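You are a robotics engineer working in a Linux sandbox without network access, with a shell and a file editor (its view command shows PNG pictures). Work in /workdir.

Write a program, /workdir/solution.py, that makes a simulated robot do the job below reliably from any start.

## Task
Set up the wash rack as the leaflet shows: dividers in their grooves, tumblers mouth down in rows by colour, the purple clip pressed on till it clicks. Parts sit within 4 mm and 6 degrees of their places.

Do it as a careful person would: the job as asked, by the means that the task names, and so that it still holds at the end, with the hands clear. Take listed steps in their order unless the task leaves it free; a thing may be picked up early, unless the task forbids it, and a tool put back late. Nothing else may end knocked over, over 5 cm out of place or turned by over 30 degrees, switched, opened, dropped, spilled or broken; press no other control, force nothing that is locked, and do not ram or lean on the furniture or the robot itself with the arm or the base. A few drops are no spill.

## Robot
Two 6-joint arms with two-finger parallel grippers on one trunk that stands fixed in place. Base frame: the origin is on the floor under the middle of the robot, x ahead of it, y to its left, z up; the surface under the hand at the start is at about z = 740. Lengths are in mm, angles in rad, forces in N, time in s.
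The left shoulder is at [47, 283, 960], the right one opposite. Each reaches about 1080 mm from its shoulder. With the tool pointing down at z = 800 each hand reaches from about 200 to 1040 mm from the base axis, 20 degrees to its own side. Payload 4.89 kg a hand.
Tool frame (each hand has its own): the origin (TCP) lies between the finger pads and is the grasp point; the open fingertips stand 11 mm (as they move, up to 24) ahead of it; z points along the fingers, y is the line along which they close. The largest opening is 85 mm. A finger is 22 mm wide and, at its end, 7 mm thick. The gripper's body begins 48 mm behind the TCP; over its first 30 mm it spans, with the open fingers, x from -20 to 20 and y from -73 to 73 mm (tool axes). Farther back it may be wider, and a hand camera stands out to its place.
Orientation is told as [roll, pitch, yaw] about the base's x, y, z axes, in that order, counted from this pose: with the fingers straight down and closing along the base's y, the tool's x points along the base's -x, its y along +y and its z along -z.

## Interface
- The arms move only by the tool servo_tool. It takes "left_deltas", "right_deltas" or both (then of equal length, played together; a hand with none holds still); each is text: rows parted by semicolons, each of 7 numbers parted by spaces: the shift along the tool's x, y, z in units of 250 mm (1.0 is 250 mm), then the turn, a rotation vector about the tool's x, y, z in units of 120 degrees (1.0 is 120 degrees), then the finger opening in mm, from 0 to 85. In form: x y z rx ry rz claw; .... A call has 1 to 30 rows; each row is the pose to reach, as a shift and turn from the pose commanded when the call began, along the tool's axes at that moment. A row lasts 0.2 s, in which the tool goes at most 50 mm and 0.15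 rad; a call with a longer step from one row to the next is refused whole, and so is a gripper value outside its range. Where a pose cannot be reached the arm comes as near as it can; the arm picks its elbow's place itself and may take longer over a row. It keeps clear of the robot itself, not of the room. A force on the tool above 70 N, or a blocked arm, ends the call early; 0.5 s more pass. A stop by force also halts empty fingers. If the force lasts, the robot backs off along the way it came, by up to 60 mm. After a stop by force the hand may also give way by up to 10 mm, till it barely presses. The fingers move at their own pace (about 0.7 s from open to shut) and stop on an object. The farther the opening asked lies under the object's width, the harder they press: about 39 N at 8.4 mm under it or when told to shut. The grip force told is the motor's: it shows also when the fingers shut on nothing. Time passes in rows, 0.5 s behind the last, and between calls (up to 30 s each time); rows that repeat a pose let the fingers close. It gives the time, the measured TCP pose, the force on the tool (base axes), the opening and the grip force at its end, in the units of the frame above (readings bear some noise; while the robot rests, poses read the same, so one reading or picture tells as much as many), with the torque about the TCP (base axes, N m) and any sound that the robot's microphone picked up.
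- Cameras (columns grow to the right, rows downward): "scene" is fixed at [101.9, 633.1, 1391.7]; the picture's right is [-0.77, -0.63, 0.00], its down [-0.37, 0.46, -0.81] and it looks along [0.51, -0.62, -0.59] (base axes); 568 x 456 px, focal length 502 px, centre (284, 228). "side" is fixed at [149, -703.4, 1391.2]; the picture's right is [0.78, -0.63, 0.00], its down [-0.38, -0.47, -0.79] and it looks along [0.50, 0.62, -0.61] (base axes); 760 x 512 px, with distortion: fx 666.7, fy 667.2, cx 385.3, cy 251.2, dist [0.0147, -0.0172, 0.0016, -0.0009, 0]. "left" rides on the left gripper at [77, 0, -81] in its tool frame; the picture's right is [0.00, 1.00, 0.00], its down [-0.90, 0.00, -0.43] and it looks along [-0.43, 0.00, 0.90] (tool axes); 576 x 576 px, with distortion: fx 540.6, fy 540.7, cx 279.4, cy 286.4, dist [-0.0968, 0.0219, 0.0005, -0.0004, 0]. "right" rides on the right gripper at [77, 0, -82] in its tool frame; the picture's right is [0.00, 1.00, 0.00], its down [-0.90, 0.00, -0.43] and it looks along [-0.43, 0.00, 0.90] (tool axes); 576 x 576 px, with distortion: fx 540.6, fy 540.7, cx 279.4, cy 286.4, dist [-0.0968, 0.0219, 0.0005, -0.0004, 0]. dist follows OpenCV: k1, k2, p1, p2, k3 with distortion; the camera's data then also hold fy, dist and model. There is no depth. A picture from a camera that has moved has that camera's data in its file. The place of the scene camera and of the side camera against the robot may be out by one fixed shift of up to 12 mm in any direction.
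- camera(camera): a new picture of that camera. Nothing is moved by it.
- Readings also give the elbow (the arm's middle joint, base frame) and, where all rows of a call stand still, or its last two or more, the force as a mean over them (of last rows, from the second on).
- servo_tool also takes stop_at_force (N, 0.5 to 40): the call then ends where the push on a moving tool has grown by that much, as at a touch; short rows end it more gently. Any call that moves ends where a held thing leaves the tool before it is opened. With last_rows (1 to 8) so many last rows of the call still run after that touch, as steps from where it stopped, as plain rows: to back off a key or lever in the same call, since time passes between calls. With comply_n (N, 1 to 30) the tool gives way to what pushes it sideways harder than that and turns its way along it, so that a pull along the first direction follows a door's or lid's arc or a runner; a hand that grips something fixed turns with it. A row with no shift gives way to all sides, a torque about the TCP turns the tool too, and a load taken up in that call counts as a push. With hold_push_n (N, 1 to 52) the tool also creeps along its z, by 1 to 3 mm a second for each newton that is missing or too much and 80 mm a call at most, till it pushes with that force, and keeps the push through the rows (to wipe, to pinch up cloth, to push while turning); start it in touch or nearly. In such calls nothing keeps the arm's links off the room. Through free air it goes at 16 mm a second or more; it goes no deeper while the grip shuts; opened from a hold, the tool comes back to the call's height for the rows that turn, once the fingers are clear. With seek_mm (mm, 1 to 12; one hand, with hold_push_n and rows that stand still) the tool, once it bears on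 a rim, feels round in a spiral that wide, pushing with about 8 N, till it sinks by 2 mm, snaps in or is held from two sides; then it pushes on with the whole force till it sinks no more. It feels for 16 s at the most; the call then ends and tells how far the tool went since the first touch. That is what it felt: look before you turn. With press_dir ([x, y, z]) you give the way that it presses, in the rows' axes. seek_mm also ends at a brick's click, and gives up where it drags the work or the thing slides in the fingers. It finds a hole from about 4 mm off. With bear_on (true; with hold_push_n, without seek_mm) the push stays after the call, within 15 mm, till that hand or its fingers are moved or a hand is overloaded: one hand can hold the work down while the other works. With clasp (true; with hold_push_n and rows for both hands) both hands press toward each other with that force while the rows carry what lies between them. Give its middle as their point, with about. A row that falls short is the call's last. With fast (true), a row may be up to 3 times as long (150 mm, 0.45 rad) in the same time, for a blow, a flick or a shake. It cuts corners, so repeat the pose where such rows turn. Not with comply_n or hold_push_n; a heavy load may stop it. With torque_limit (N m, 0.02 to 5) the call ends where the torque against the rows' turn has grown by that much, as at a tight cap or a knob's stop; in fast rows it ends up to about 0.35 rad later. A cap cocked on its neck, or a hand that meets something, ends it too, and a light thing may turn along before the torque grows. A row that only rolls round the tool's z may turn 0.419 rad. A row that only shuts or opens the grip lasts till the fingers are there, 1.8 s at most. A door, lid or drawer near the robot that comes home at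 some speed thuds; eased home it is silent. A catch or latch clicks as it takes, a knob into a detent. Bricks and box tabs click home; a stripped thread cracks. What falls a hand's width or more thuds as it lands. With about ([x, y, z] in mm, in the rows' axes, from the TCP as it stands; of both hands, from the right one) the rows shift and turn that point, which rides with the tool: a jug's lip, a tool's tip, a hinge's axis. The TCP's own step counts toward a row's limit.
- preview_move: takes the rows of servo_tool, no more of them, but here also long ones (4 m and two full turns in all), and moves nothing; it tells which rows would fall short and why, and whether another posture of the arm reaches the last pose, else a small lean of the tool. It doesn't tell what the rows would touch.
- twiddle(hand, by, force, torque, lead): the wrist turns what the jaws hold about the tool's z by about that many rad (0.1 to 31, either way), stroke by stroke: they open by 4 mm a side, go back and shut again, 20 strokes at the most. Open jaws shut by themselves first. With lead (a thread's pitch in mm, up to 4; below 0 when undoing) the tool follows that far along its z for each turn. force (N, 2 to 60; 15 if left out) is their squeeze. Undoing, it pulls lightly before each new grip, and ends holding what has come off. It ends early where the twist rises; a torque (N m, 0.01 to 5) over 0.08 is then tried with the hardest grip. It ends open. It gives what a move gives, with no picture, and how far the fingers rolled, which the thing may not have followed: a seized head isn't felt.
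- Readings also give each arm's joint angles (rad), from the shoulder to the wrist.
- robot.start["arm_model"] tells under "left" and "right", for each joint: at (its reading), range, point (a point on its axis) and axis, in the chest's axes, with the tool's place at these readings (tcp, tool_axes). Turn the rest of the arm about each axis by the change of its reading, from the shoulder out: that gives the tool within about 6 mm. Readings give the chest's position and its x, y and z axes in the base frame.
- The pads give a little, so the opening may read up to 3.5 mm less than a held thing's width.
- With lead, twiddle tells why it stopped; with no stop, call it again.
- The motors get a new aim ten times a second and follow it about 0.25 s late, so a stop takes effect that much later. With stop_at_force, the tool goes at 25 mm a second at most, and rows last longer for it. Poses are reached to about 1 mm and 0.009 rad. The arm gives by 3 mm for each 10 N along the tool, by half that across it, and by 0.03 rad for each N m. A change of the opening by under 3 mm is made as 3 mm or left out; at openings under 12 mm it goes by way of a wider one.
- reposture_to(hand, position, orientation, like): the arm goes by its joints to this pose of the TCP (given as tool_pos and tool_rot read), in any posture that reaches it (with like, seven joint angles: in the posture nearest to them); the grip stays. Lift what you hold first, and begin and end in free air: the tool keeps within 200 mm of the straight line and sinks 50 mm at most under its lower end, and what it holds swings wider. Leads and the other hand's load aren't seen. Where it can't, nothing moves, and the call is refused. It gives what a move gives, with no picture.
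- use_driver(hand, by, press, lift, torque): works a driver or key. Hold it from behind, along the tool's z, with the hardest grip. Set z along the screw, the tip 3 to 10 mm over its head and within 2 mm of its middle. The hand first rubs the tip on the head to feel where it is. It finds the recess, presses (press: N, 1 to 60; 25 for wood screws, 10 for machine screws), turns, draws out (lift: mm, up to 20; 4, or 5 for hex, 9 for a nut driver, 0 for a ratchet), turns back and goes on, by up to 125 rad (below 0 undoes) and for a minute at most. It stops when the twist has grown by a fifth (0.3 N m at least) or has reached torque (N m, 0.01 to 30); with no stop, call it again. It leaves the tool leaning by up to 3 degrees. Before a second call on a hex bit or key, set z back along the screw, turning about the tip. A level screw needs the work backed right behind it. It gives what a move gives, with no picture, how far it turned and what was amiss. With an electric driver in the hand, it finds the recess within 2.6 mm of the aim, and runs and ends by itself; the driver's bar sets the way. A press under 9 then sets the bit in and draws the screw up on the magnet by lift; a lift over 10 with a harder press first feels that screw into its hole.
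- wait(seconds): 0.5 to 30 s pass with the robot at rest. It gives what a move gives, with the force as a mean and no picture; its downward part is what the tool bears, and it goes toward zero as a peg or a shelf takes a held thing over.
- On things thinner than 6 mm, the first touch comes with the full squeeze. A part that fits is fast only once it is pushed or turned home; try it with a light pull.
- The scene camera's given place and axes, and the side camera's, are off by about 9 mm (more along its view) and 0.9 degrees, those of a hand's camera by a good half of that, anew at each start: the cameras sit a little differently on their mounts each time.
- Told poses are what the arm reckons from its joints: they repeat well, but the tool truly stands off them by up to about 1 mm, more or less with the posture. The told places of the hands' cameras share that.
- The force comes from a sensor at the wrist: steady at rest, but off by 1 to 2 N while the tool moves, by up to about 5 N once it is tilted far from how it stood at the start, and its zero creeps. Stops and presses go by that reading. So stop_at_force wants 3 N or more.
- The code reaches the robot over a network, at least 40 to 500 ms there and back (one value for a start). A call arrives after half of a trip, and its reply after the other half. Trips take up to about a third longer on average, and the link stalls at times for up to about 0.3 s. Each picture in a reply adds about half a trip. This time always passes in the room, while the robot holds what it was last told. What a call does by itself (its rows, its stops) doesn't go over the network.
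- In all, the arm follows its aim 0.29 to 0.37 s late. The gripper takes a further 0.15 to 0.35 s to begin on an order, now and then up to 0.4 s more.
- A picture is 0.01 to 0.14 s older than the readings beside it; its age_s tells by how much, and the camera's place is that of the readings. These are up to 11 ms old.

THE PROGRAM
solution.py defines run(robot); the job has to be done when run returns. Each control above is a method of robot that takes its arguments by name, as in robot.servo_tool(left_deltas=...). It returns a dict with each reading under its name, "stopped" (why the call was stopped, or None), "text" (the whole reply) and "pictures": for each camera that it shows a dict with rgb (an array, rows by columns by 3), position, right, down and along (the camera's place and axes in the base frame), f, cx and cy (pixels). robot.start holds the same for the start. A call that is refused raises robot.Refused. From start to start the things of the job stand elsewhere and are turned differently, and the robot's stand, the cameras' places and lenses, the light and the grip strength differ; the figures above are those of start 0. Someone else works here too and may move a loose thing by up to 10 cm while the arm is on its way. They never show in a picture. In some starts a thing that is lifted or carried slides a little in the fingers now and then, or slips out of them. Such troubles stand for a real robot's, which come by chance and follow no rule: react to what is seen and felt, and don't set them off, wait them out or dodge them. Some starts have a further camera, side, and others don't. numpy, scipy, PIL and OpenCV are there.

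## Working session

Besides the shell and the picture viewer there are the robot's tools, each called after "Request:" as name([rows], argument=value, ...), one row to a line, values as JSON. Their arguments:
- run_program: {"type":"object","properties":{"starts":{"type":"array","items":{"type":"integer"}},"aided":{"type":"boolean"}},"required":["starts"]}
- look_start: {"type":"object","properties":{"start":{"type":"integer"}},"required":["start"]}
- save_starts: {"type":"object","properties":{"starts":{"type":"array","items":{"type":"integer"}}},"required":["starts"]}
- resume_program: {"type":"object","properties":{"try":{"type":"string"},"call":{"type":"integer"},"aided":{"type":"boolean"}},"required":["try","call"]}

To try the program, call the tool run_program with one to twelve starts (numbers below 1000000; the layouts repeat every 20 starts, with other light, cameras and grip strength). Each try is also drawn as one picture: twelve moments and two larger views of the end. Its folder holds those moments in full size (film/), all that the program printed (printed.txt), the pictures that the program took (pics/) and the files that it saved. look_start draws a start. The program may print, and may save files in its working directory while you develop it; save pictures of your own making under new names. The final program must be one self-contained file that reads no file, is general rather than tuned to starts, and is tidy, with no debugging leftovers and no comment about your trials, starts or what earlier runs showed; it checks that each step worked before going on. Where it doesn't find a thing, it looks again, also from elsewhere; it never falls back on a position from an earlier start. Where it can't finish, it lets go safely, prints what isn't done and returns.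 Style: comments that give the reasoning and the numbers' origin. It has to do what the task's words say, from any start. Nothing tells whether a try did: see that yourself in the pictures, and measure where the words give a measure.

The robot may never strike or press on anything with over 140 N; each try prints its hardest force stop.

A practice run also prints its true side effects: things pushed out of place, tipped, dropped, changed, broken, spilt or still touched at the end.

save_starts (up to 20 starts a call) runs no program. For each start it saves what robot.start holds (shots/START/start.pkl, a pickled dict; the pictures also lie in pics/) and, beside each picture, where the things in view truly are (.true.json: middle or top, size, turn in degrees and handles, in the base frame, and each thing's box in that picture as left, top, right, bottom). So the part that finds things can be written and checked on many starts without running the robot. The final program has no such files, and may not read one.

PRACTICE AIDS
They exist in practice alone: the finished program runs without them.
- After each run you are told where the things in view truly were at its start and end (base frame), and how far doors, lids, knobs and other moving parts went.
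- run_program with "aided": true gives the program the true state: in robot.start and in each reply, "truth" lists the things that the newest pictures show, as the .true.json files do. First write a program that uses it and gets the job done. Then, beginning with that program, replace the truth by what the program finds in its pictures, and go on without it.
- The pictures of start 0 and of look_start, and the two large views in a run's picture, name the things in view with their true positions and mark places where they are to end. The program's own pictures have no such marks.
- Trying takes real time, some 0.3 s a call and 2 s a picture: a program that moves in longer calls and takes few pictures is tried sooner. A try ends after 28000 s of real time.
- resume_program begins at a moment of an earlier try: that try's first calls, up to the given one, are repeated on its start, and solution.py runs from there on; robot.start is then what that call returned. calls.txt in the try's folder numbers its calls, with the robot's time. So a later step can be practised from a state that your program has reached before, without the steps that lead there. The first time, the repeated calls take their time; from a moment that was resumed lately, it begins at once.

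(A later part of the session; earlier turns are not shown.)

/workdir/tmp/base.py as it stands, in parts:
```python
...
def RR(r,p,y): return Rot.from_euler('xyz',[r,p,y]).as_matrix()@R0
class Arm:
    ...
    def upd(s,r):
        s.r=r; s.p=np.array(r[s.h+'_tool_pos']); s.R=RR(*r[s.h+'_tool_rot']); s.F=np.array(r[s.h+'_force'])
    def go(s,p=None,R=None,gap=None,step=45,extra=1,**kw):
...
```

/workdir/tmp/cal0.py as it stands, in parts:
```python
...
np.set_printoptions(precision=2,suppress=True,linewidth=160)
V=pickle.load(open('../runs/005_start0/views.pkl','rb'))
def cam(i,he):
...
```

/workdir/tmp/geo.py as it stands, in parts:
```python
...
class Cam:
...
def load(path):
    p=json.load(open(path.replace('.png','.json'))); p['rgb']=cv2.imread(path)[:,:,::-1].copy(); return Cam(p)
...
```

Request:
run_program(starts=[10,11,12,13,14,15,16,17,18,19])

```text
start 10: the program ran to its end; ended at 12 s after 7 calls; force stops 0; side effects: none; picture: runs/008_start10/film.png
truly, at the start (base frame, mm): 
truly, at the end (base frame, mm):

start 11: the program ran to its end; ended at 9 s after 7 calls; force stops 0; side effects: none; picture: runs/008_start11/film.png
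truly, at the start (base frame, mm): 
truly, at the end (base frame, mm):

start 12: the program ran to its end; ended at 12 s after 7 calls; force stops 0; side effects: none; picture: runs/008_start12/film.png
truly, at the start (base frame, mm): 
truly, at the end (base frame, mm):

start 13: the program ran to its end; ended at 9 s after 7 calls; force stops 0; side effects: none; picture: runs/008_start13/film.png
truly, at the start (base frame, mm): 
truly, at the end (base frame, mm):

start 14: the program ran to its end; ended at 8 s after 7 calls; force stops 0; side effects: none; picture: runs/008_start14/film.png
truly, at the start (base frame, mm): 
truly, at the end (base frame, mm):

start 15: the program ran to its end; ended at 11 s after 7 calls; force stops 0; side effects: none; picture: runs/008_start15/film.png
truly, at the start (base frame, mm): 
truly, at the end (base frame, mm):

start 16: the program ran to its end; ended at 10 s after 7 calls; force stops 0; side effects: none; picture: runs/008_start16/film.png
truly, at the start (base frame, mm): 
truly, at the end (base frame, mm):

start 17: the program ran to its end; ended at 9 s after 7 calls; force stops 0; side effects: none; picture: runs/008_start17/film.png
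truly, at the start (base frame, mm): 
truly, at the end (base frame, mm):

start 18: the program ran to its end; ended at 9 s after 7 calls; force stops 0; side effects: none; picture: runs/008_start18/film.png
truly, at the start (base frame, mm): 
truly, at the end (base frame, mm):

start 19: the program ran to its end; ended at 9 s after 7 calls; force stops 0; side effects: none; picture: runs/008_start19/film.png
truly, at the start (base frame, mm): 
truly, at the end (base frame, mm):
```

```bash
cd /workdir/tmp; cat > s.py <<'E'
from geo import *
import glob
ims=[]
for s in range(20):
    V=pickle.load(open(glob.glob(f'../runs/00[78]_start{s}/views.pkl')[0],'rb'))
    im=np.hstack([cv2.resize(V[i][1]['rgb'][::-1,::-1,::-1],(230,230),interpolation=cv2.INTER_AREA) for i in (1,0)]).copy(); cv2.putText(im,str(s),(3,225),0,.6,(0,0,255),2); ims.append(im)
cv2.imwrite('a.png',np.vstack([np.hstack(ims[i:i+4]) for i in range(0,20,4)]))
E
python3 s.py
```

```text
(no output)
```

View /workdir/tmp/a.png

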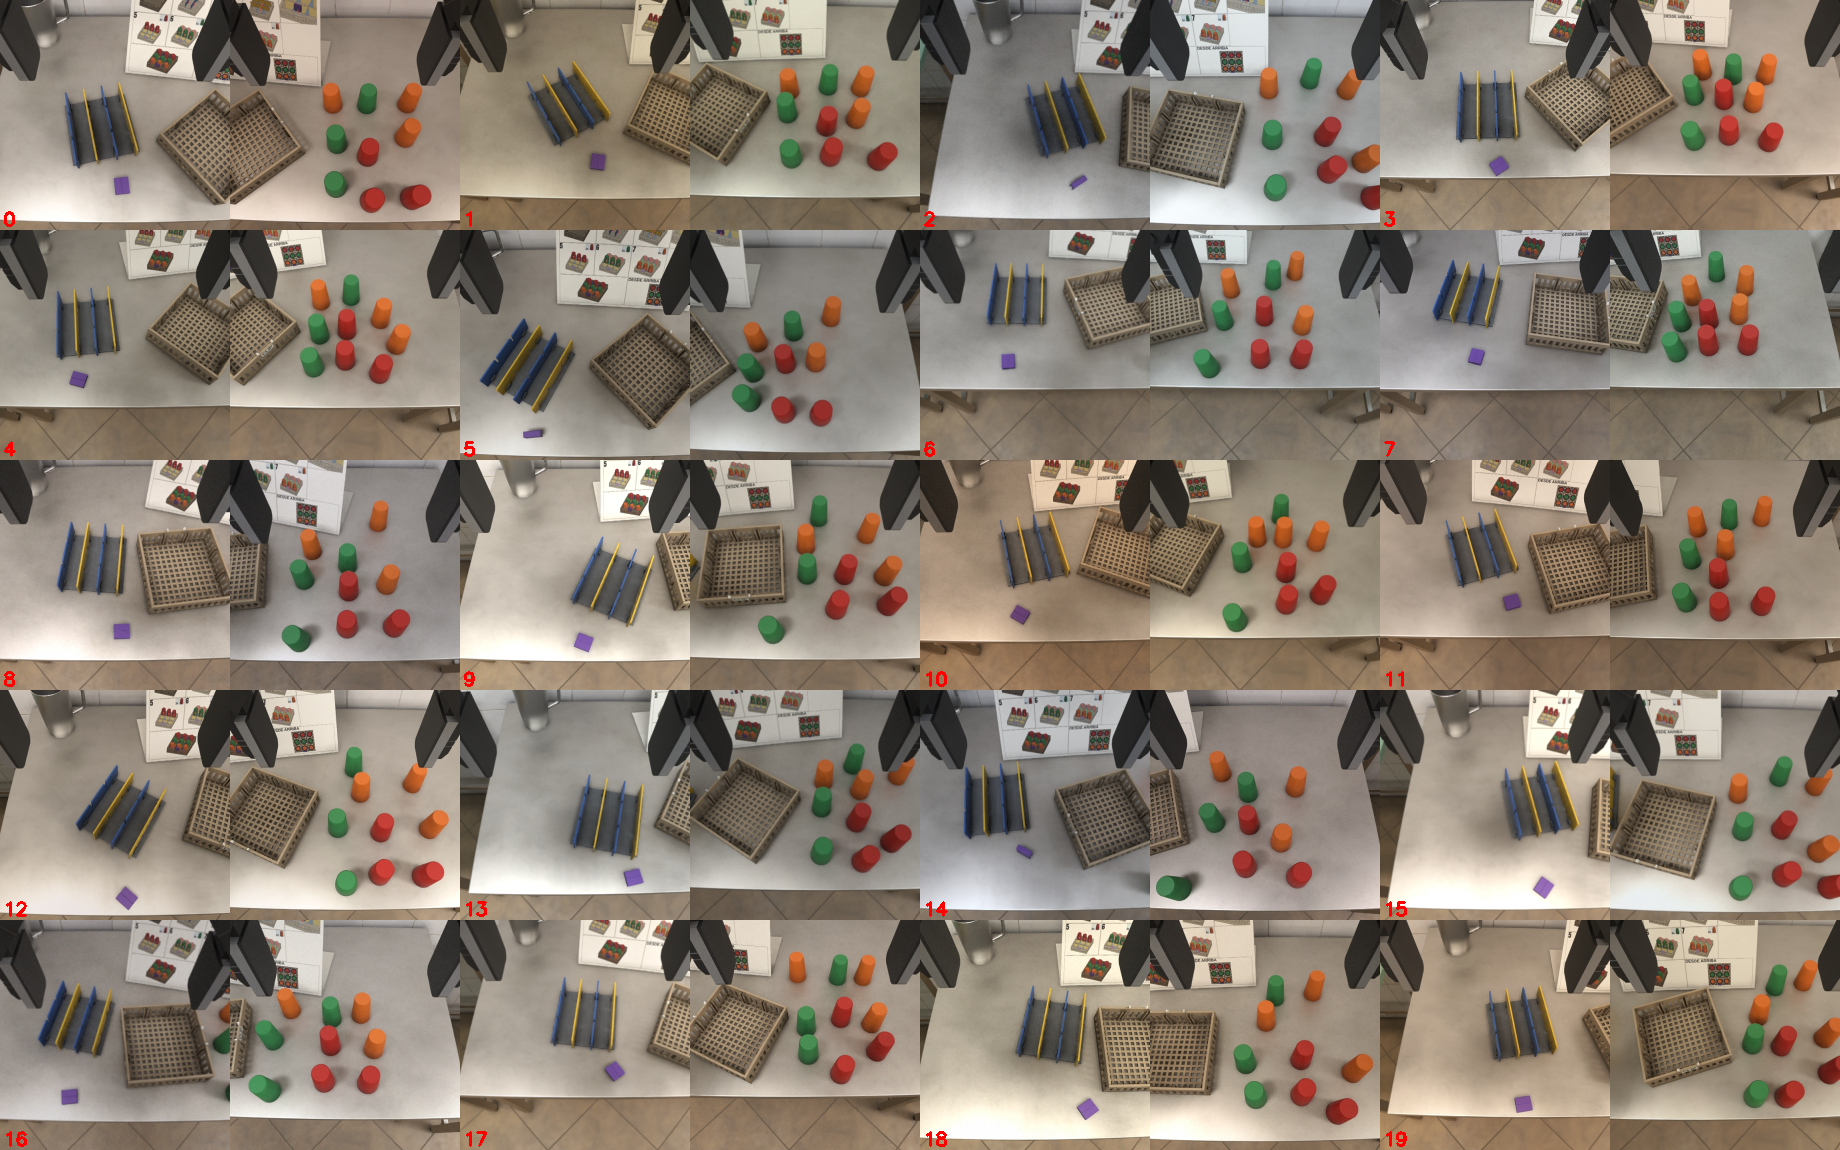

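```bash
cd /workdir/tmp; cat > s2.py <<'E'
from geo import *
from base import RR,Rot
import glob
def mount(r,p,h):
    R=RR(*r[h+'_tool_rot']); c=Cam(p); 
    return np.r_[R.T@(c.p-r[h+'_tool_pos']), Rot.from_matrix(R.T@c.R.T@np.array([[0,-.9,-.43],[1,0,0],[0,-.43,.9]]).T).as_rotvec()*1e3]
V=pickle.load(open('../runs/005_start0/views.pkl','rb'))
M=np.array([mount(r,p,'left') for r,p in V]); print(M[:8],M.mean(0),M.std(0))
for s in range(8):
    V=pickle.load(open(glob.glob(f'../runs/00[78]_start{s}/views.pkl')[0],'rb'))
    print(s,mount(*V[0],'right'),mount(*V[1],'left'),mount(*V[2],'left'))
# colour scatter, relative to the table's colour
import itertools
H=np.zeros((400,400))
for s in range(20):
    V=pickle.load(open(glob.glob(f'../runs/00[78]_start{s}/views.pkl')[0],'rb'))
    for i in (0,1):
        im=cv2.GaussianBlur(V[i][1]['rgb'].astype(np.float32),(0,0),1)[150:470]+6
        L=np.log(im); a=L[...,0]-L[...,1]; b=L[...,2]-L[...,1]
        a0,b0=np.median(a),np.median(b)
        if i==0: print(s,round(a0,2),round(b0,2),end=' | ')
        else: print(round(a0,2),round(b0,2))
        H+=np.histogram2d((b-b0).ravel(),(a-a0).ravel(),400,[[-2,2],[-2,2]])[0]
im=cv2.applyColorMap(np.clip(np.log1p(H)*35,0,255).astype(np.uint8),cv2.COLORMAP_JET); im=cv2.resize(im,(800,800))
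for t in np.arange(-2,2,.5):
    k=int((t+2)*200); cv2.line(im,(k,0),(k,800),(255,255,255)); cv2.line(im,(0,k),(800,k),(255,255,255)); cv2.putText(im,str(t),(k+2,12),0,.4,(255,255,255)); cv2.putText(im,str(t),(2,k+12),0,.4,(255,255,255))
cv2.imwrite('a.png',im)
E
python3 s2.py
```

```text
[[ 76.36  -1.27 -81.65   0.1   -1.13  -1.41]
 [ 77.21  -1.23 -81.68   0.8    0.59   0.14]
 [ 77.68  -0.83 -81.67   0.77   1.91   0.17]
 [ 77.68   0.37 -81.61   1.36   3.24   0.76]
 [ 77.96   1.03 -81.96   0.76   1.77   0.54]
 [ 76.66   1.08 -81.67  -1.1    1.88   0.56]
 [ 76.03   0.75 -81.75  -1.27   0.91   0.5 ]
 [ 77.37   0.87 -81.64  -1.08   2.53  -0.23]] [ 77.22   0.16 -81.6   -0.16   1.67  -0.04] [0.65 0.85 0.27 1.13 1.05 0.93]
0 [ 76.6    0.48 -81.6   -1.14   2.32  -0.97] [ 77.74   0.1  -81.76   0.07   3.21  -0.31] [ 77.8    0.4  -81.6    0.1    1.65   0.07]
1 [ 76.6    0.01 -81.5    0.     1.25   1.28] [ 77.1    0.48 -81.8   -1.96   1.56  -0.37] [ 76.78   0.85 -81.72  -1.11   0.79  -0.31]
2 [ 76.24  -0.36 -81.85  -0.21   2.22  -0.49] [ 76.4    0.58 -81.4   -1.38   1.34  -1.28] [ 76.1    0.85 -81.6    1.     0.89  -1.35]
3 [ 76.7    0.8  -81.4    0.03   1.65   1.01] [ 77.8   -0.04 -81.9   -1.26   2.77   1.62] [ 78.06   0.39 -81.94   1.9    1.44   1.29]
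4 [ 77.24   0.7  -81.35   1.31   1.1    0.77] [ 77.24  -0.8  -81.35   1.19   0.79   0.53] [ 77.2   -0.65 -81.9    1.09  -0.58  -1.23]
5 [ 76.44  -0.67 -81.65   0.67   3.43   0.6 ] [ 75.34   0.42 -81.75  -0.23   3.21   1.62] [ 75.8    0.49 -81.6    2.01   1.43   2.05]
6 [ 75.6    0.16 -80.6    0.45   1.43  -0.4 ] [ 77.2    1.46 -81.7    0.36   1.21   1.58] [ 77.26   1.02 -81.55   1.21   0.41   1.8 ]
7 [ 77.24  -0.55 -81.45  -0.4    2.13   3.22] [ 75.64  -0.5  -81.45   0.24   2.54   2.62] [ 76.    -0.2  -81.8    0.24   0.89   2.69]
0 0.11 -0.11 | 0.06 -0.07
1 0.04 -0.13 | 0.09 -0.18
2 -0.0 -0.02 | 0.01 -0.02
3 0.09 -0.11 | 0.03 -0.05
4 0.06 -0.09 | 0.04 -0.08
5 0.02 -0.05 | 0.05 -0.08
6 -0.0 -0.02 | 0.02 -0.03
7 0.01 -0.05 | 0.02 -0.0
8 0.04 -0.02 | 0.06 -0.06
9 0.07 -0.1 | 0.05 -0.07
10 0.08 -0.14 | 0.14 -0.17
11 0.09 -0.12 | 0.11 -0.12
12 0.07 -0.09 | 0.07 -0.09
13 0.04 -0.07 | 0.01 -0.04
14 0.08 -0.05 | 0.02 -0.01
15 0.06 -0.09 | 0.07 -0.1
16 0.04 -0.05 | 0.05 -0.05
17 0.08 -0.11 | 0.06 -0.08
18 0.1 -0.13 | 0.06 -0.12
19 0.11 -0.17 | 0.12 -0.15
```

View /workdir/tmp/a.png

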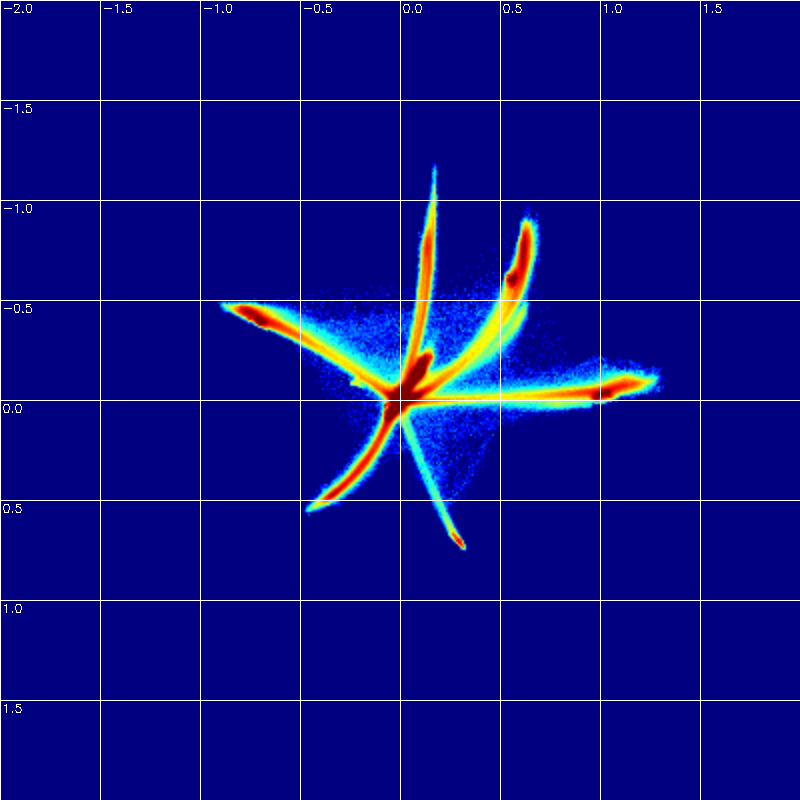

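```bash
cd /workdir
mkdir -p src; cat > src/a_head.py <<'E'
import itertools

import cv2
import numpy as np
from scipy.optimize import least_squares
from scipy.spatial.transform import Rotation

EX, EY, EZ = np.eye(3)

RACK_HALF, RACK_WALL, RACK_HEIGHT, RACK_FLOOR = 109.0, 6.0, 62.0, 6.0
GRID_PITCH, GRID_HOLE = 15.7, 9.7
GROOVE = 34.5
NUB = 24.0
TABLE_GUESS = 740.0

CAMERA_AT = np.array([76.8, 0.0, -81.6])
CAMERA_TILT = np.radians(25.45)

HUES = {"red": (-22, 20, 0.25), "orange": (-64, -24, 0.40), "yellow": (-100, -70, 0.42),
        "green": (-175, -125, 0.15), "blue": (105, 150, 0.20), "purple": (45, 88, 0.25)}


def unit(v):
    return np.asarray(v, float) / np.linalg.norm(v)


def turn(axis, angle):
    return Rotation.from_rotvec(unit(axis) * angle).as_matrix()


class Pose:
    """A rigid frame: origin p and axes R (as columns)."""

    def __init__(self, p=(0, 0, 0), R=np.eye(3)):
        self.p, self.R = np.array(p, float), np.array(R, float)

    def __mul__(self, other):
        return Pose(self(other.p), self.R @ other.R)

    def __call__(self, points):
        return np.asarray(points, float) @ self.R.T + self.p

    def inv(self):
        return Pose(-self.R.T @ self.p, self.R.T)

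    def shifted(self, by):
        return Pose(self.p + by, self.R)

    def nudged(self, step):
        """Moved along (mm) and about (mrad) its own axes."""
        return self * Pose(step[:3], Rotation.from_rotvec(np.asarray(step[3:]) / 1000).as_matrix())

    def gap_to(self, other):
        """Distance (mm) and angle (rad) to another pose."""
        return np.linalg.norm(other.p - self.p), Rotation.from_matrix(self.R.T @ other.R).magnitude()


MOUNT = Pose(CAMERA_AT, turn(EY, -CAMERA_TILT) @ np.array([EY, -EX, EZ]).T)
E
cat > src/b_vision.py <<'E'


def sample(image, uv):
    uv = np.asarray(uv, np.float32)
    flat = uv.reshape(-1, 2)
    rows = -(-len(flat) // 1000)
    grid = np.resize(flat, (rows, 1000, 2))
    out = cv2.remap(image, grid[..., 0], grid[..., 1], cv2.INTER_LINEAR, borderMode=cv2.BORDER_REPLICATE)
    return out.reshape(rows * 1000, -1)[:len(flat)].reshape(uv.shape[:-1] + image.shape[2:])


def log_chroma(rgb):
    log = np.log(cv2.GaussianBlur(rgb, (0, 0), 0.8) + 6)
    return np.dstack([log[..., 0] - log[..., 1], log[..., 2] - log[..., 1]])


def box(x0, x1, y0, y1, z0, z1):
    return np.array(list(itertools.product((x0, x1), (y0, y1), (z0, z1))), float)


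def tip_reach(gap):
    """How far the fingertips stand ahead of the TCP: 11 mm open, 24 mm shut, on the arc of the links."""
    return float(np.interp(gap, [0, 20, 40, 55, 70, 85], [24.2, 24.0, 22.3, 19.8, 16.2, 11.0]))


class View:
    def __init__(self, picture, neutral=None, fix=np.zeros(6), gap=None):
        self.rgb = picture["rgb"].astype(np.float32)
        self.size = np.array(self.rgb.shape[1::-1])
        axes = np.array([picture["right"], picture["down"], picture["along"]], float).T
        self.told = Pose(picture["position"], Rotation.from_matrix(axes).as_matrix())
        self.pose = self.told.nudged(fix)
        self.f = np.array([picture["f"], picture.get("fy") or picture["f"]], float)
        self.centre = np.array([picture["cx"], picture["cy"]], float)
        self.dist = np.zeros(5) if picture.get("dist") is None else np.array(picture["dist"], float)
        chroma = log_chroma(self.rgb)
        self.neutral = np.median(chroma, axis=(0, 1)) if neutral is None else neutral
        self.chroma = chroma - self.neutral.astype(np.float32)
        hue = np.degrees(np.arctan2(self.chroma[..., 1], self.chroma[..., 0]))
        strength = np.linalg.norm(self.chroma, axis=2)
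        self.fingers = np.zeros(hue.shape, np.float32)
        if gap is not None:
            self.mask_fingers(gap, MOUNT.nudged(fix))
        self.masks = {name: cv2.medianBlur(((hue > lo) & (hue < hi) & (strength > least)).astype(np.uint8), 3)
                      .astype(np.float32) for name, (lo, hi, least) in HUES.items()}
        self.coloured = cv2.dilate(cv2.morphologyEx(sum(self.masks.values()), cv2.MORPH_OPEN, np.ones((3, 3))),
                                   np.ones((7, 7)))

    def mask_fingers(self, gap, mount):
        tip = tip_reach(gap)
        for side in (-1, 1):
            for part in (box(-12, 12, gap / 2 - 1, gap / 2 + 12, tip - 40, tip + 1.5),
                         box(-20, 20, gap / 2 - 1, gap / 2 + 32, tip - 60, tip - 36)):
                uv = self.pixels(mount.inv()(part * [1, side, 1]))
                cv2.fillConvexPoly(self.fingers, cv2.convexHull(np.round(uv).astype(np.int32)), 1)

    def pixels(self, local):
        xy = local[..., :2] / np.maximum(local[..., 2:], 1.0)
        x, y = xy[..., 0], xy[..., 1]
        k1, k2, p1, p2, k3 = self.dist
        r2 = np.minimum(x * x + y * y, 1.5)
        gain = 1 + r2 * (k1 + r2 * (k2 + r2 * k3))
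        return np.stack([x * gain + 2 * p1 * x * y + p2 * (r2 + 2 * x * x),
                         y * gain + p1 * (r2 + 2 * y * y) + 2 * p2 * x * y], -1) * self.f + self.centre

    def project(self, points):
        return self.pixels((np.asarray(points, float) - self.pose.p) @ self.pose.R)

    def rays(self, uv):
        seen = (np.asarray(uv, float).reshape(-1, 2) - self.centre) / self.f
        xy = cv2.undistortPoints(seen[:, None], np.eye(3), self.dist)[:, 0]
        return np.c_[xy, np.ones(len(xy))] @ self.pose.R.T

    def on_level(self, uv, z):
        rays = self.rays(uv)
        return self.pose.p + rays * ((z - self.pose.p[2]) / np.minimum(rays[:, 2:], -1e-3))

    def shows(self, uv, margin=3):
        return ((uv > margin) & (uv < self.size - 1 - margin)).all(-1) & (sample(self.fingers, uv) < 0.01)

    def normals(self, points, along):
        step = self.project(points + along) - self.project(points)
        return np.c_[step[:, 1], -step[:, 0]] / np.linalg.norm(step, axis=1, keepdims=True).clip(1e-9)

    def strongest_edge(self, uv, normal, reach):
        """Offset along each normal of the strongest step within reach, and whether there is a clear one."""
        steps = np.arange(-reach - 1, reach + 1.01, 0.5)
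        profile = sample(self.rgb, uv[:, None] + normal[:, None] * steps[:, None])
        slope = np.linalg.norm(profile[:, 3:] - profile[:, :-3], axis=2)
        slope = slope[:, 1:] + slope[:, :-1]
        best = slope.argmax(1)
        at = best.clip(1, slope.shape[1] - 2)
        a, b, c = (slope[np.arange(len(uv)), at + k] for k in (-1, 0, 1))
        offset = steps[at + 2] + 0.25 * (c - a) / np.maximum(2 * b - a - c, 1e-3)
        return offset, (best == at) & (b > 16)


def rack_edges(rack, view, with_floor):
    """Points on those edges of the rack (its own frame) that the camera sees against something farther off."""
    eye = rack.inv()(view.pose.p)
    points, along, on_rim = [], [], []
    for axis, side in itertools.product((0, 1), (-1, 1)):
        out, run = np.eye(3)[axis] * side, np.eye(3)[1 - axis]
        groups = []
        spread = np.linspace(-98, 98, 50)[:, None] * run + RACK_HEIGHT * EZ
        if eye @ out < RACK_HALF:
            groups.append((spread + RACK_HALF * out, True))
        if eye @ out > RACK_HALF - RACK_WALL:
            groups.append((spread + (RACK_HALF - RACK_WALL) * out, True))
        if with_floor:
            holes = (np.arange(-6, 6) + 0.5) * GRID_PITCH
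            a, b = np.meshgrid(holes + GRID_HOLE / 2, np.r_[holes - 2, holes + 2])
            floor = a.reshape(-1, 1) * out + b.reshape(-1, 1) * run + RACK_FLOOR * EZ
            at_rim = floor + (eye - floor) * (RACK_HEIGHT - RACK_FLOOR) / (eye[2] - RACK_FLOOR)
            groups.append((floor[(floor @ out < eye @ out) & (np.abs(at_rim[:, :2]).max(1) < 98)], False))
        for group, rim in groups:
            points.append(group)
            along.append(np.tile(run, (len(group), 1)))
            on_rim.append(np.full(len(group), rim))
    return np.vstack(points), np.vstack(along), np.concatenate(on_rim)


def match_rack(rack, view, reach_mm, with_floor):
    points, along, on_rim = rack_edges(rack, view, with_floor)
    uv = view.project(rack(points))
    free = view.shows(uv, 6) & (sample(view.coloured, uv) < 0.01)
    points, along, on_rim, uv = points[free], along[free], on_rim[free], uv[free]
    if not len(uv):
        return points, uv, uv, on_rim, 0
    normal = view.normals(rack(points), along @ rack.R.T)
    reach = max(2, round(reach_mm * view.f[0] / np.linalg.norm(rack(RACK_HEIGHT * EZ) - view.pose.p)))
    offset, clear = view.strongest_edge(uv, normal, reach)
    return points[clear], (uv + normal * offset[:, None])[clear], normal[clear], on_rim[clear], on_rim.sum()


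def solve(residual, spreads, scale=0.4):
    """Robust Gauss-Newton from zero; each unknown is expected within its spread, and is fixed where that is 0."""
    spreads = np.asarray(spreads, float)
    free = np.flatnonzero(spreads)
    x = np.zeros(len(spreads))
    for _ in range(2):
        r = residual(x)
        jac = np.array([(residual(x + 0.01 * np.eye(len(x))[k]) - r) / 0.01 for k in free]).T
        step = np.zeros(len(free))
        for width in (8 * scale, 4 * scale, 2 * scale, scale, scale, scale):
            weight = 1 / (1 + ((r + jac @ step) / width) ** 2)
            prior = 1 / spreads[free] ** 2
            step = -np.linalg.solve((jac.T * weight) @ jac + np.diag(prior), (jac.T * weight) @ r + prior * x[free])
        x[free] += step
    return x


def fit_rack(rack, views, reaches=(4, 2.5, 1.5), height_free=False):
    """The rack's pose that puts its edges on the pictures', and the share of the visible rim that agrees."""
    for k, reach in enumerate(reaches):
        matches = [match_rack(rack, view, reach, reach < 3) for view in views]

        def residual(x):
            moved = rack.nudged(x)
            return np.concatenate([((view.project(moved(m[0])) - m[1]) * m[2]).sum(1)
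                                   for view, m in zip(views, matches)])
        on_rim = np.concatenate([m[3] for m in matches])
        if on_rim.sum() < 20:
            return rack, 0.0
        x = solve(residual, [10, 10, 10 * height_free, 0, 0, 50])
        agree = (np.abs(residual(x))[on_rim] < 0.9).sum() / sum(m[4] for m in matches)
        rack = rack.nudged(x)
    return rack, agree


def rack_candidates(view, table, around, radius, count=4):
    """Squares of the rim's size that the picture shows at the rim's height, the best first."""
    cell = 1.5
    ticks = np.arange(-radius - RACK_HALF - 10, radius + RACK_HALF + 10, cell)
    outer, inner = round(RACK_HALF / cell), round((RACK_HALF - RACK_WALL) / cell)
    middle = (outer + inner) // 2
    log = np.log(cv2.GaussianBlur(view.rgb, (0, 0), 0.7).mean(2) + 10)
    beige = np.clip(view.chroma @ np.float32([0.5, -0.87]), 0, 0.25) * (view.coloured < 0.5)
    image = np.dstack([log, beige.astype(np.float32)])
    found = []
    for yaw in np.radians(np.arange(0, 90, 1.5)):
        frame = Pose([around[0], around[1], table], turn(EZ, yaw))
        corners = np.linspace(0, len(ticks) - 1, 33) * cell + ticks[0]
        coarse = view.project(frame(np.dstack(np.meshgrid(corners, corners) + (np.full((33, 33), RACK_HEIGHT),))))
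        at = np.linspace(0, 32, len(ticks), dtype=np.float32)
        uv = cv2.remap(coarse.astype(np.float32), *np.meshgrid(at, at), cv2.INTER_LINEAR)
        flat = cv2.remap(image, uv, None, cv2.INTER_LINEAR)
        seen = 1 - cv2.remap(view.fingers, uv, None, cv2.INTER_LINEAR, borderValue=1)
        score = 0
        for axis in (0, 1):
            line = (1, 2 * inner) if axis == 1 else (2 * inner, 1)
            step = np.abs(np.roll(flat, 1, axis) - np.roll(flat, -1, axis))
            edge = cv2.blur(np.minimum(step[..., 0] / 0.25 + step[..., 1] / 0.15, 1) * seen, line)
            tint = cv2.blur(flat[..., 1] * seen, line) / 0.2
            for side in (-1, 1):
                wall = (np.roll(edge, side * outer, axis) + np.roll(edge, side * inner, axis)
                        + np.roll(tint, side * middle, axis) - np.roll(tint, side * (outer + 4), axis))
                score = score + np.sqrt(np.maximum(wall, 0))
        score = score[outer + 4:-outer - 4, outer + 4:-outer - 4]
        row, col = np.unravel_index(score.argmax(), score.shape)
        found.append((score.max(), Pose(frame([ticks[col + outer + 4], ticks[row + outer + 4], 0]), frame.R)))
    return [pose for _, pose in sorted(found, key=lambda item: -item[0])[:count]]


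def find_rack(view, table, around, radius, height_free=False):
    fits = [fit_rack(pose, [view], (4, 3, 2, 1.5), height_free) for pose in rack_candidates(view, table, around, radius)]
    return max(fits, key=lambda fit: fit[1])


def nub_scores(rack, views):
    """For each of the four walls, how much paler the places of the two nubs are than the rim beside them."""
    scores = np.zeros(4)
    for k, view in itertools.product(range(4), views):
        wall = rack * Pose(R=turn(EZ, k * np.pi / 2))
        for side in (-1, 1):
            mid = RACK_HALF - RACK_WALL / 2
            uv = view.project(wall([[mid, side * (NUB + 1), RACK_HEIGHT + 4], [mid, side * (NUB + 22), RACK_HEIGHT],
                                    [mid, side * 4, RACK_HEIGHT]]))
            if view.shows(uv).all():
                beige = sample(view.chroma, uv) @ [0.5, -0.87]
                light = np.log(sample(view.rgb, uv).mean(1) + 6)
                scores[k] += beige[1:].mean() - beige[0] + 0.5 * (light[0] - light[1:].mean())
    return scores
E
cat > tmp/lib.py <<'E'
import glob,pickle,time,sys,os,json
for _f in sorted(glob.glob('/workdir/src/*.py')): exec(compile(open(_f).read(),_f,'exec'))
np.set_printoptions(precision=2,suppress=True,linewidth=170)
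def yawof(P): return np.degrees(np.arctan2(P.R[1,0],P.R[0,0]))
def bgr(v,s=1): return cv2.resize(v.rgb[:,:,::-1].astype(np.uint8),None,fx=s,fy=s,interpolation=cv2.INTER_CUBIC)
def dots(im,uv,s=1,c=(0,0,255)):
    for u in uv:
        if abs(u).max()<5000: cv2.circle(im,tuple(np.round(((u+.5)*s-.5)*16).astype(int)),8,c,-1,shift=4)
def mont(ims,cols,out='/workdir/tmp/a.png'):
    ims=list(ims)
    while len(ims)%cols: ims.append(ims[0]*0)
    cv2.imwrite(out,np.vstack([np.hstack(ims[i:i+cols]) for i in range(0,len(ims),cols)]))
E
cat > tmp/t1.py <<'E'
from lib import *
ims=[]
for s in range(20):
    V=pickle.load(open(glob.glob(f'../runs/00[78]_start{s}/views.pkl')[0],'rb'))
    t=time.time(); v=View(V[2][1],gap=85)
    r,q=find_rack(v,740,(700,60),220,True)
    print(s,r.p,round(yawof(r),1),round(q,2),nub_scores(r,[v]),round(time.time()-t,1))
    im=bgr(v); im[v.fingers>0,1]+=40; dots(im,v.project(r(rack_edges(r,v,False)[0]))); ims.append(cv2.resize(im,(300,300),interpolation=cv2.INTER_AREA))
mont(ims,5)
E
cd tmp; python3 t1.py
```

```text
0 [625.    24.24 738.88] 38.7 0.94 [0.03 0.02 0.   0.69] 0.4
1 [707.83  12.28 733.25] 61.7 0.85 [ 0.03  0.13 -0.02  0.22] 0.4
2 [658.75 -59.73 726.94] 77.8 0.85 [-0.04 -0.    0.1   0.17] 0.4
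3 [754.68  48.54 727.9 ] 36.8 0.9 [0.16 0.19 0.13 0.02] 0.4
4 [749.52  49.18 740.25] 49.7 0.98 [0.06 0.07 0.02 0.19] 0.4
5 [645.41  98.61 726.77] 40.9 0.98 [ 0.08 -0.    0.   -0.03] 0.4
6 [843.35  67.06 730.77] 16.0 0.96 [ 0.37  0.43 -0.12  0.07] 0.4
7 [815.28  76.96 738.11] 81.2 0.96 [-0.03 -0.02  0.43  0.47] 0.5
8 [722.81 108.39 736.04] 6.5 0.98 [ 0.41  0.03  0.02 -0.09] 0.4
9 [730.63 -73.63 741.19] 4.6 0.95 [ 0.12 -0.35 -0.11  0.01] 0.4
10 [789.34  25.54 731.52] 69.1 0.98 [-0.06 -0.03 -0.02  0.73] 0.4
11 [736.32  57.23 732.98] 12.2 0.94 [ 0.39 -0.12  0.    0.01] 0.4
12 [673.68 -31.08 736.61] 67.4 0.87 [-0.01  0.41 -0.05  0.24] 0.4
13 [686.74 -75.9  735.45] 59.7 0.69 [ 0.03 -0.04 -0.    0.23] 0.4
14 [669.92  93.83 735.09] 18.8 0.9 [0.14 0.07 0.05 0.04] 0.4
15 [654.83 -41.44 733.91] 76.3 0.42 [-0.11  0.18  0.05  0.16] 0.4
16 [680.64 155.9  728.08] 4.4 0.78 [0.17 0.04 0.09 0.08] 0.4
17 [723.92 -56.59 733.14] 65.0 1.0 [-0.05 -0.03 -0.01  0.32] 0.4
18 [663.57   2.59 735.09] -0.1 0.96 [ 0.1  -0.11  0.03  0.01] 0.5
19 [ 700.75 -102.03  743.78] 17.1 0.53 [ 0.05 -0.    0.    0.  ] 0.4
```

View /workdir/tmp/a.png

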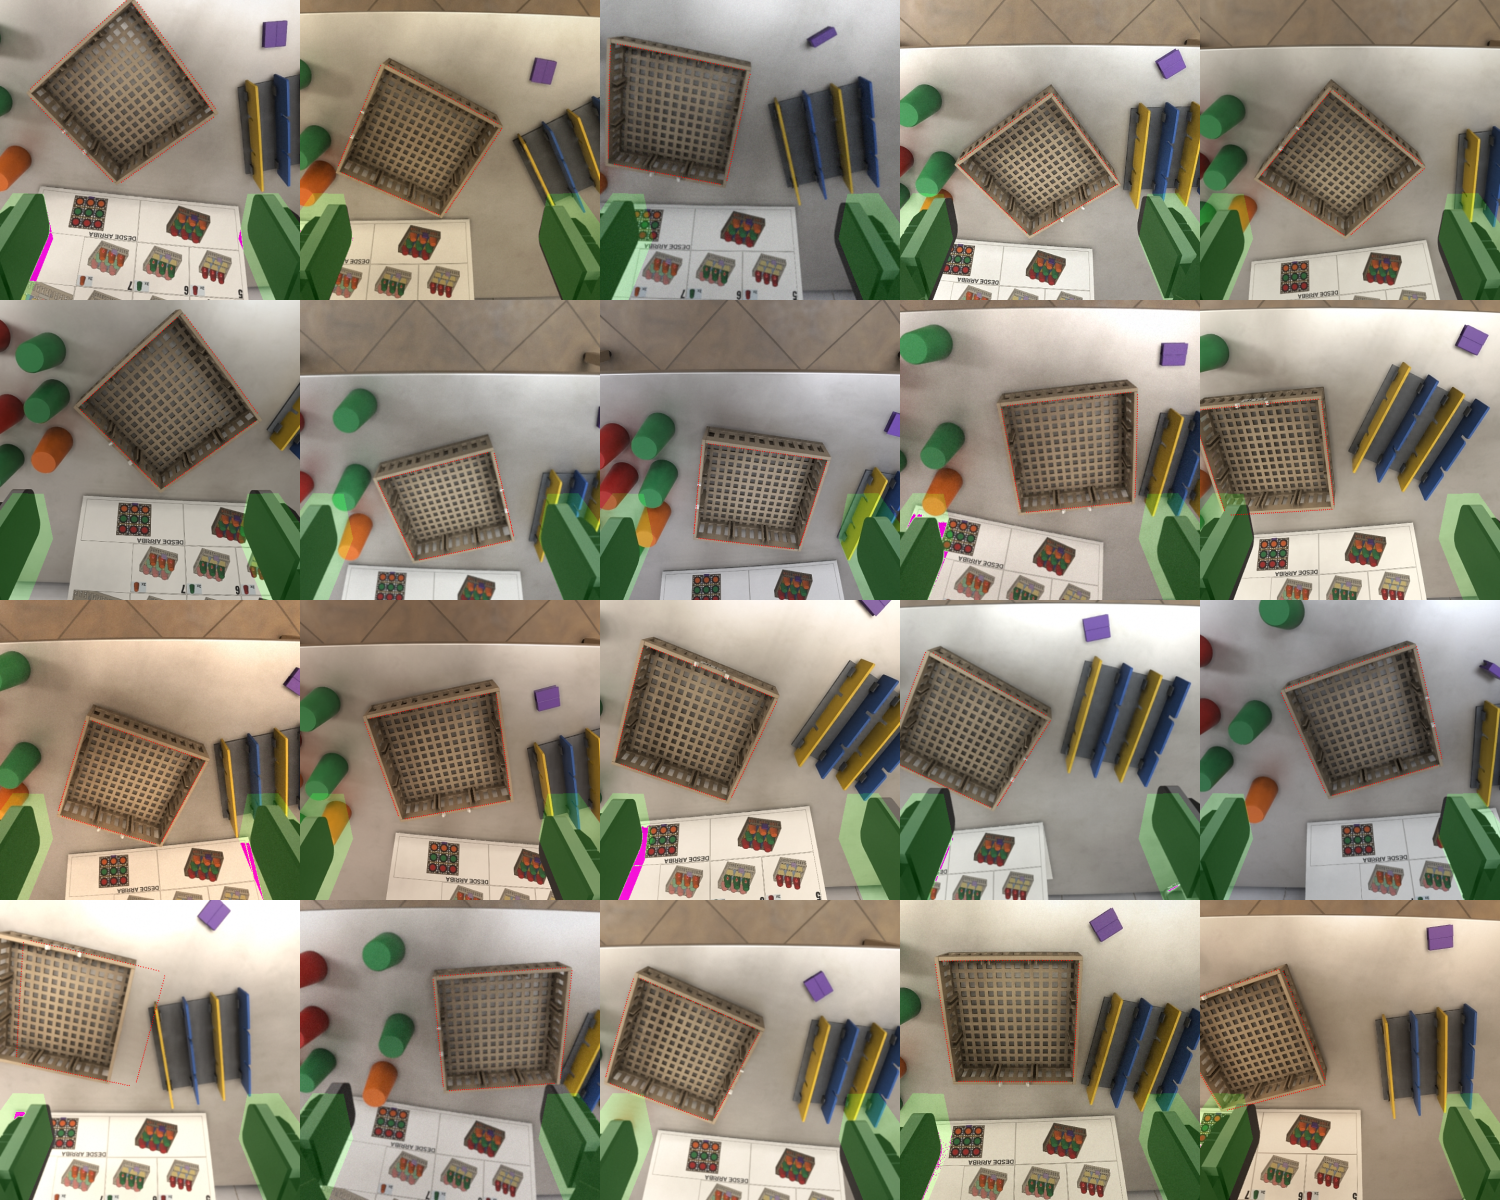

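```bash
cd /workdir; cat > src/c_motion.py <<'E'


DOWN = np.diag([-1.0, 1.0, -1.0])
UPPER_AND_FOREARM, WRIST_ASIDE, WRIST_LINK, WRIST_TO_TCP = 817.0, 134.0, 100.0, 242.0
SPIN_LIMIT = 3.054 - 0.1


class Trouble(Exception):
    """A step did not go as planned; the step is begun anew from a fresh look."""


def hand_axes(yaw, lean=0.0):
    """Tool axes for a yaw and a lean about the closing line; with a positive lean the camera is on the low side."""
    return turn(EZ, yaw) @ turn(EY, -lean) @ DOWN


class Arm:
    def __init__(self, robot, name):
        self.robot, self.name = robot, name
        self.side = 1 if name == "left" else -1
        self.base = np.add(robot.start["chest position"], robot.start["arm_model"][name]["point"][0])
        self.fix, self.neutral = np.zeros(6), None
        self.opening = 85.0
        self.read(robot.start)

    def read(self, reply):
        self.reply = reply
        self.pose = Pose(reply[self.name + "_tool_pos"],
                         Rotation.from_euler("xyz", reply[self.name + "_tool_rot"]).as_matrix() @ DOWN)
        self.force = np.array(reply[self.name + "_force"], float)
        self.gap = float(reply[self.name + "_finger_gap"])

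    def posture(self, pose):
        """For a tool pose: reach to spare (mm), the last joint's angle, the arm's heading and the wrist's joints."""
        z = pose.R[:, 2]
        wrist = pose.p - WRIST_TO_TCP * z
        out = wrist - self.base
        heading = np.arctan2(out[1], out[0]) + self.side * np.arcsin(min(1, WRIST_ASIDE / np.hypot(*out[:2])))
        across = np.array([-np.sin(heading), np.cos(heading), 0])
        link = unit(np.cross(z, across))
        bend = wrist - WRIST_LINK * link
        end = bend + self.side * WRIST_ASIDE * across
        stretch = np.linalg.norm(end - self.base)
        spare = min(UPPER_AND_FOREARM - stretch, stretch - 220, 1000 * (0.9 - abs(z @ across)))
        spin = np.arctan2(np.cross(link, pose.R[:, 0]) @ z, -link @ pose.R[:, 0])
        return spare, spin, heading, np.array([wrist, bend, end])

    def reaches(self, *poses, spare=8):
        return all(p[0] > spare and abs(p[1]) < SPIN_LIMIT for p in map(self.posture, poses))

    def swing_and_yaw(self, pose):
        """A tool's attitude as a swing from straight down and a yaw, the yaw counted as the last joint winds."""
        z = pose.R[:, 2]
        axis = np.cross(-EZ, z)
        swing = axis / max(np.linalg.norm(axis), 1e-9) * np.arccos(np.clip(-z[2], -1, 1))
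        level = Rotation.from_rotvec(-swing).as_matrix() @ pose.R @ DOWN
        _, spin, heading, _ = self.posture(pose)
        yaw = np.arctan2(level[1, 0], level[0, 0])
        return np.r_[swing, yaw + 2 * np.pi * round((spin + heading - yaw) / (2 * np.pi))]

    def line(self, start, goal, step):
        """Poses from start to goal, a row apart, eased at both ends."""
        a, b = self.swing_and_yaw(start), self.swing_and_yaw(goal)
        rows = max(np.linalg.norm(goal.p - start.p) / step, (np.linalg.norm((b - a)[:3]) + abs(b - a)[3]) / 0.14)
        count = max(1, int(np.ceil(rows)))
        pace = np.ones(count) if count < 2 else np.r_[0.5, np.ones(count - 1), 0.5]
        poses = []
        for share in np.cumsum(pace) / pace.sum():
            mix = a + (b - a) * share
            poses.append(Pose(start.p + (goal.p - start.p) * share,
                              Rotation.from_rotvec(mix[:3]).as_matrix() @ hand_axes(mix[3])))
        return poses

    def play(self, poses, **options):
        """Runs poses as rows, 28 a call; tells why it was stopped, or None."""
        for first in range(0, len(poses), 28):
            back = (poses[first - 1] if first else self.pose).inv()
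            rows = []
            for pose in poses[first:first + 28]:
                delta = back * pose
                numbers = [*delta.p / 250, *Rotation.from_matrix(delta.R).as_rotvec() / np.radians(120), self.opening]
                rows.append(" ".join(f"{number:.5f}" for number in numbers))
            self.read(self.robot.servo_tool(**{self.name + "_deltas": "; ".join(rows)}, **options))
            if self.reply["stopped"]:
                return self.reply["stopped"]
        return None

    def move(self, *goals, step=40):
        """Through free air along straight lines."""
        poses = []
        for goal in goals:
            poses += self.line(poses[-1] if poses else self.pose, goal, step)
        stopped = self.play(poses + poses[-1:])
        if stopped:
            raise Trouble(f"{self.name} hand: {stopped}")
        if self.pose.gap_to(goals[-1])[0] > 12:
            raise Trouble(f"{self.name} hand fell short of its goal")

    def settle(self, goal):
        """Moves there and trims what the first move leaves over."""
        for _ in range(3):
            self.move(goal)
            distance, angle = self.pose.gap_to(goal)
            if distance < 0.5 and angle < 0.005:
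                break

    def feel(self, goal, force, step=5, **options):
        """Goes slowly towards the goal; tells whether it was stopped by a touch."""
        stopped = self.play(self.line(self.pose, goal, step), stop_at_force=force, **options)
        return stopped is not None

    def grip(self, opening):
        self.opening = float(opening)
        self.play([self.pose] * 3)

    def look(self):
        picture = self.robot.camera(camera=self.name)["pictures"][self.name]
        return View(picture, self.neutral, self.fix, self.gap)

    def eye_pose(self, target, distance, axes):
        """The tool pose with these axes at which the camera has the target in the middle of its picture."""
        return Pose(target - axes @ (MOUNT.p + distance * MOUNT.R[:, 2]), axes)

    def viewpoint(self, target, distance, yaw):
        """As eye_pose for a hand pointing down, but leant outwards as far as the arm's reach asks for."""
        out = unit((target - self.base) * [1, 1, 0])
        for lean in np.radians(np.arange(0, 50, 5)):
            pose = self.eye_pose(target, distance, turn(np.cross(out, EZ), lean) @ hand_axes(yaw))
            if self.reaches(pose, spare=15):
                return pose
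        return None

    def heading_to(self, point):
        return self.posture(Pose(point, DOWN))[2]
E
cat > build.py <<'E'
import sys,glob
# build.py [final | extra.py]
src=''.join(open(f).read() for f in sorted(glob.glob('/workdir/src/*.py')))
if sys.argv[1:]!=['final']:
    src+='\n\n'+''.join(open(f).read() for f in sys.argv[1:])+open('/workdir/tmp/hook.py').read()
open('/workdir/solution.py','w').write(src)
E
cat > tmp/hook.py <<'E'

import pickle, traceback
np.set_printoptions(precision=2, suppress=True, linewidth=170)
_run = run
LOG = []
class _Spy:
    def __init__(s, robot):
        s._r = robot; s.start = robot.start; s.Refused = robot.Refused; s.n = 0; s.last = {k: v for k, v in robot.start.items() if k not in ('pictures', 'arm_model')}; s.f = open('trace.txt', 'w'); s.k = 0
    def __getattr__(s, name):
        def call(**kw):
            r = getattr(s._r, name)(**kw); s.n += 1
            if name == 'camera':
                p = dict(r['pictures'][kw['camera']]); p['rgb'] = cv2.imencode('.png', p['rgb'])[1]
                LOG.append((s.last, p, kw['camera'], s.n)); print(s.n, 'PIC', len(LOG) - 1, kw['camera'], file=s.f)
            elif 'time_s' in r:
                s.last = r; h = 'left' if 'left_deltas' in kw else 'right'
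                extra = [l for l in r['text'].split('\n') if not l.startswith(('left_', 'right_', 'time_s', 'chest', 'left joints', 'right joints'))]
                print(s.n, r['time_s'], name[:5], h[0], r[h + '_tool_pos'], r[h + '_tool_rot'], 'F', r[h + '_force'], 'gap', r[h + '_finger_gap'], r[h + '_grasp_force'], {k: v for k, v in kw.items() if 'deltas' not in k} or '', extra or '', file=s.f)
            return r
        return call
def run(robot):
    spy = _Spy(robot)
    global dbg
    def dbg(*a): print('   #', *a, file=spy.f)
    try: _run(spy)
    except Exception: print(traceback.format_exc()[-900:]); print(traceback.format_exc(), file=spy.f)
    spy.f.close(); pickle.dump(LOG, open('log.pkl', 'wb'))
E
cat >> tmp/lib.py <<'E'
def rundir(s,n=None): return sorted(glob.glob(f'/workdir/runs/{"*" if n is None else "%03d"%n}_start{s}'))[-1]
def getlog(s,n=None):
    L=pickle.load(open(rundir(s,n)+'/log.pkl','rb'))
    for e in L: e[1]['rgb']=cv2.imdecode(e[1]['rgb'],1)
    return L
def toolof(e): return Pose(e[0][e[2]+'_tool_pos'],Rotation.from_euler('xyz',e[0][e[2]+'_tool_rot']).as_matrix()@DOWN)
E
cat > tmp/x1.py <<'E'
def run(robot):
    L,R=Arm(robot,'left'),Arm(robot,'right')
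    R.move(Pose((480,-450,1150),DOWN)); L.move(Pose((580,60,1150),DOWN))
    r,q=find_rack(L.look(),740,(700,60),220,True)
    L.move(L.viewpoint(r(30*EZ),400,0)); r,q=find_rack(L.look(),740,r.p,80,True); print(r.p,q)
    for A in (L,R):
        h=A.heading_to(r.p)
        for d,y in ((350,0),(330,1.4),(230,2.3),(210,.7),(210,-.7),(330,-1.4),(330,-2.4),(420,0)):
            P=A.viewpoint(r(30*EZ),d,h+y)
            if P is None: print('none',A.name,d,y); continue
            A.move(P); A.look(); dbg(A.posture(A.pose)[:3],A.reply[A.name+'_joint angles'])
        if A is L: L.move(Pose((450,520,1100),DOWN))
    for y in (-.8,.8):
        R.move(R.viewpoint(r.p+[-30,-290,40],380,y)); R.look()
E
python3 build.py tmp/x1.py
```

```text
(no output)
```

Request:
run_program(starts=[0,2,3,5,6,9,10,13,15,16])

```text
start 0: the program ran to its end; ended at 78 s after 42 calls; force stops 0; side effects: none; picture: runs/009_start0/film.png
truly, at the start (base frame, mm): 
truly, at the end (base frame, mm): 
[625.7   23.35 729.33] 0.92

start 2: the program ran to its end; ended at 95 s after 42 calls; force stops 0; side effects: none; picture: runs/009_start2/film.png
truly, at the start (base frame, mm): 
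truly, at the end (base frame, mm): 
[659.49 -56.55 730.37] 0.71

start 3: the program ran to its end; ended at 77 s after 42 calls; force stops 0; side effects: none; picture: runs/009_start3/film.png
truly, at the start (base frame, mm): 
truly, at the end (base frame, mm): 
[754.75  48.77 728.01] 0.608

start 5: the program ran to its end; ended at 72 s after 42 calls; force stops 0; side effects: none; picture: runs/009_start5/film.png
truly, at the start (base frame, mm): 
truly, at the end (base frame, mm): 
[646.89  97.52 729.32] 0.985

start 6: the program ran to its end; ended at 76 s after 42 calls; force stops 0; side effects: none; picture: runs/009_start6/film.png
truly, at the start (base frame, mm): 
truly, at the end (base frame, mm): 
[838.99  62.32 733.64] 0.9238578680203046

start 9: the program ran to its end; ended at 85 s after 42 calls; force stops 0; side effects: none; picture: runs/009_start9/film.png
truly, at the start (base frame, mm): 
truly, at the end (base frame, mm): 
[732.3  -79.08 740.61] 0.795

start 10: the program ran to its end; ended at 93 s after 42 calls; force stops 0; side effects: none; picture: runs/009_start10/film.png
truly, at the start (base frame, mm): 
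truly, at the end (base frame, mm): 
[787.99  29.73 735.46] 0.815

start 13: the program ran to its end; ended at 72 s after 42 calls; force stops 0; side effects: none; picture: runs/009_start13/film.png
truly, at the start (base frame, mm): 
truly, at the end (base frame, mm): 
[686.95 -74.54 734.56] 0.675

start 15: the program ran to its end; ended at 86 s after 42 calls; force stops 0; side effects: none; picture: runs/009_start15/film.png
truly, at the start (base frame, mm): 
truly, at the end (base frame, mm): 
[643.74 -86.44 733.73] 0.8121827411167513

start 16: the program ran to its end; ended at 84 s after 42 calls; force stops 0; side effects: none; picture: runs/009_start16/film.png
truly, at the start (base frame, mm): 
truly, at the end (base frame, mm): 
[680.77 154.51 727.43] 0.67
```

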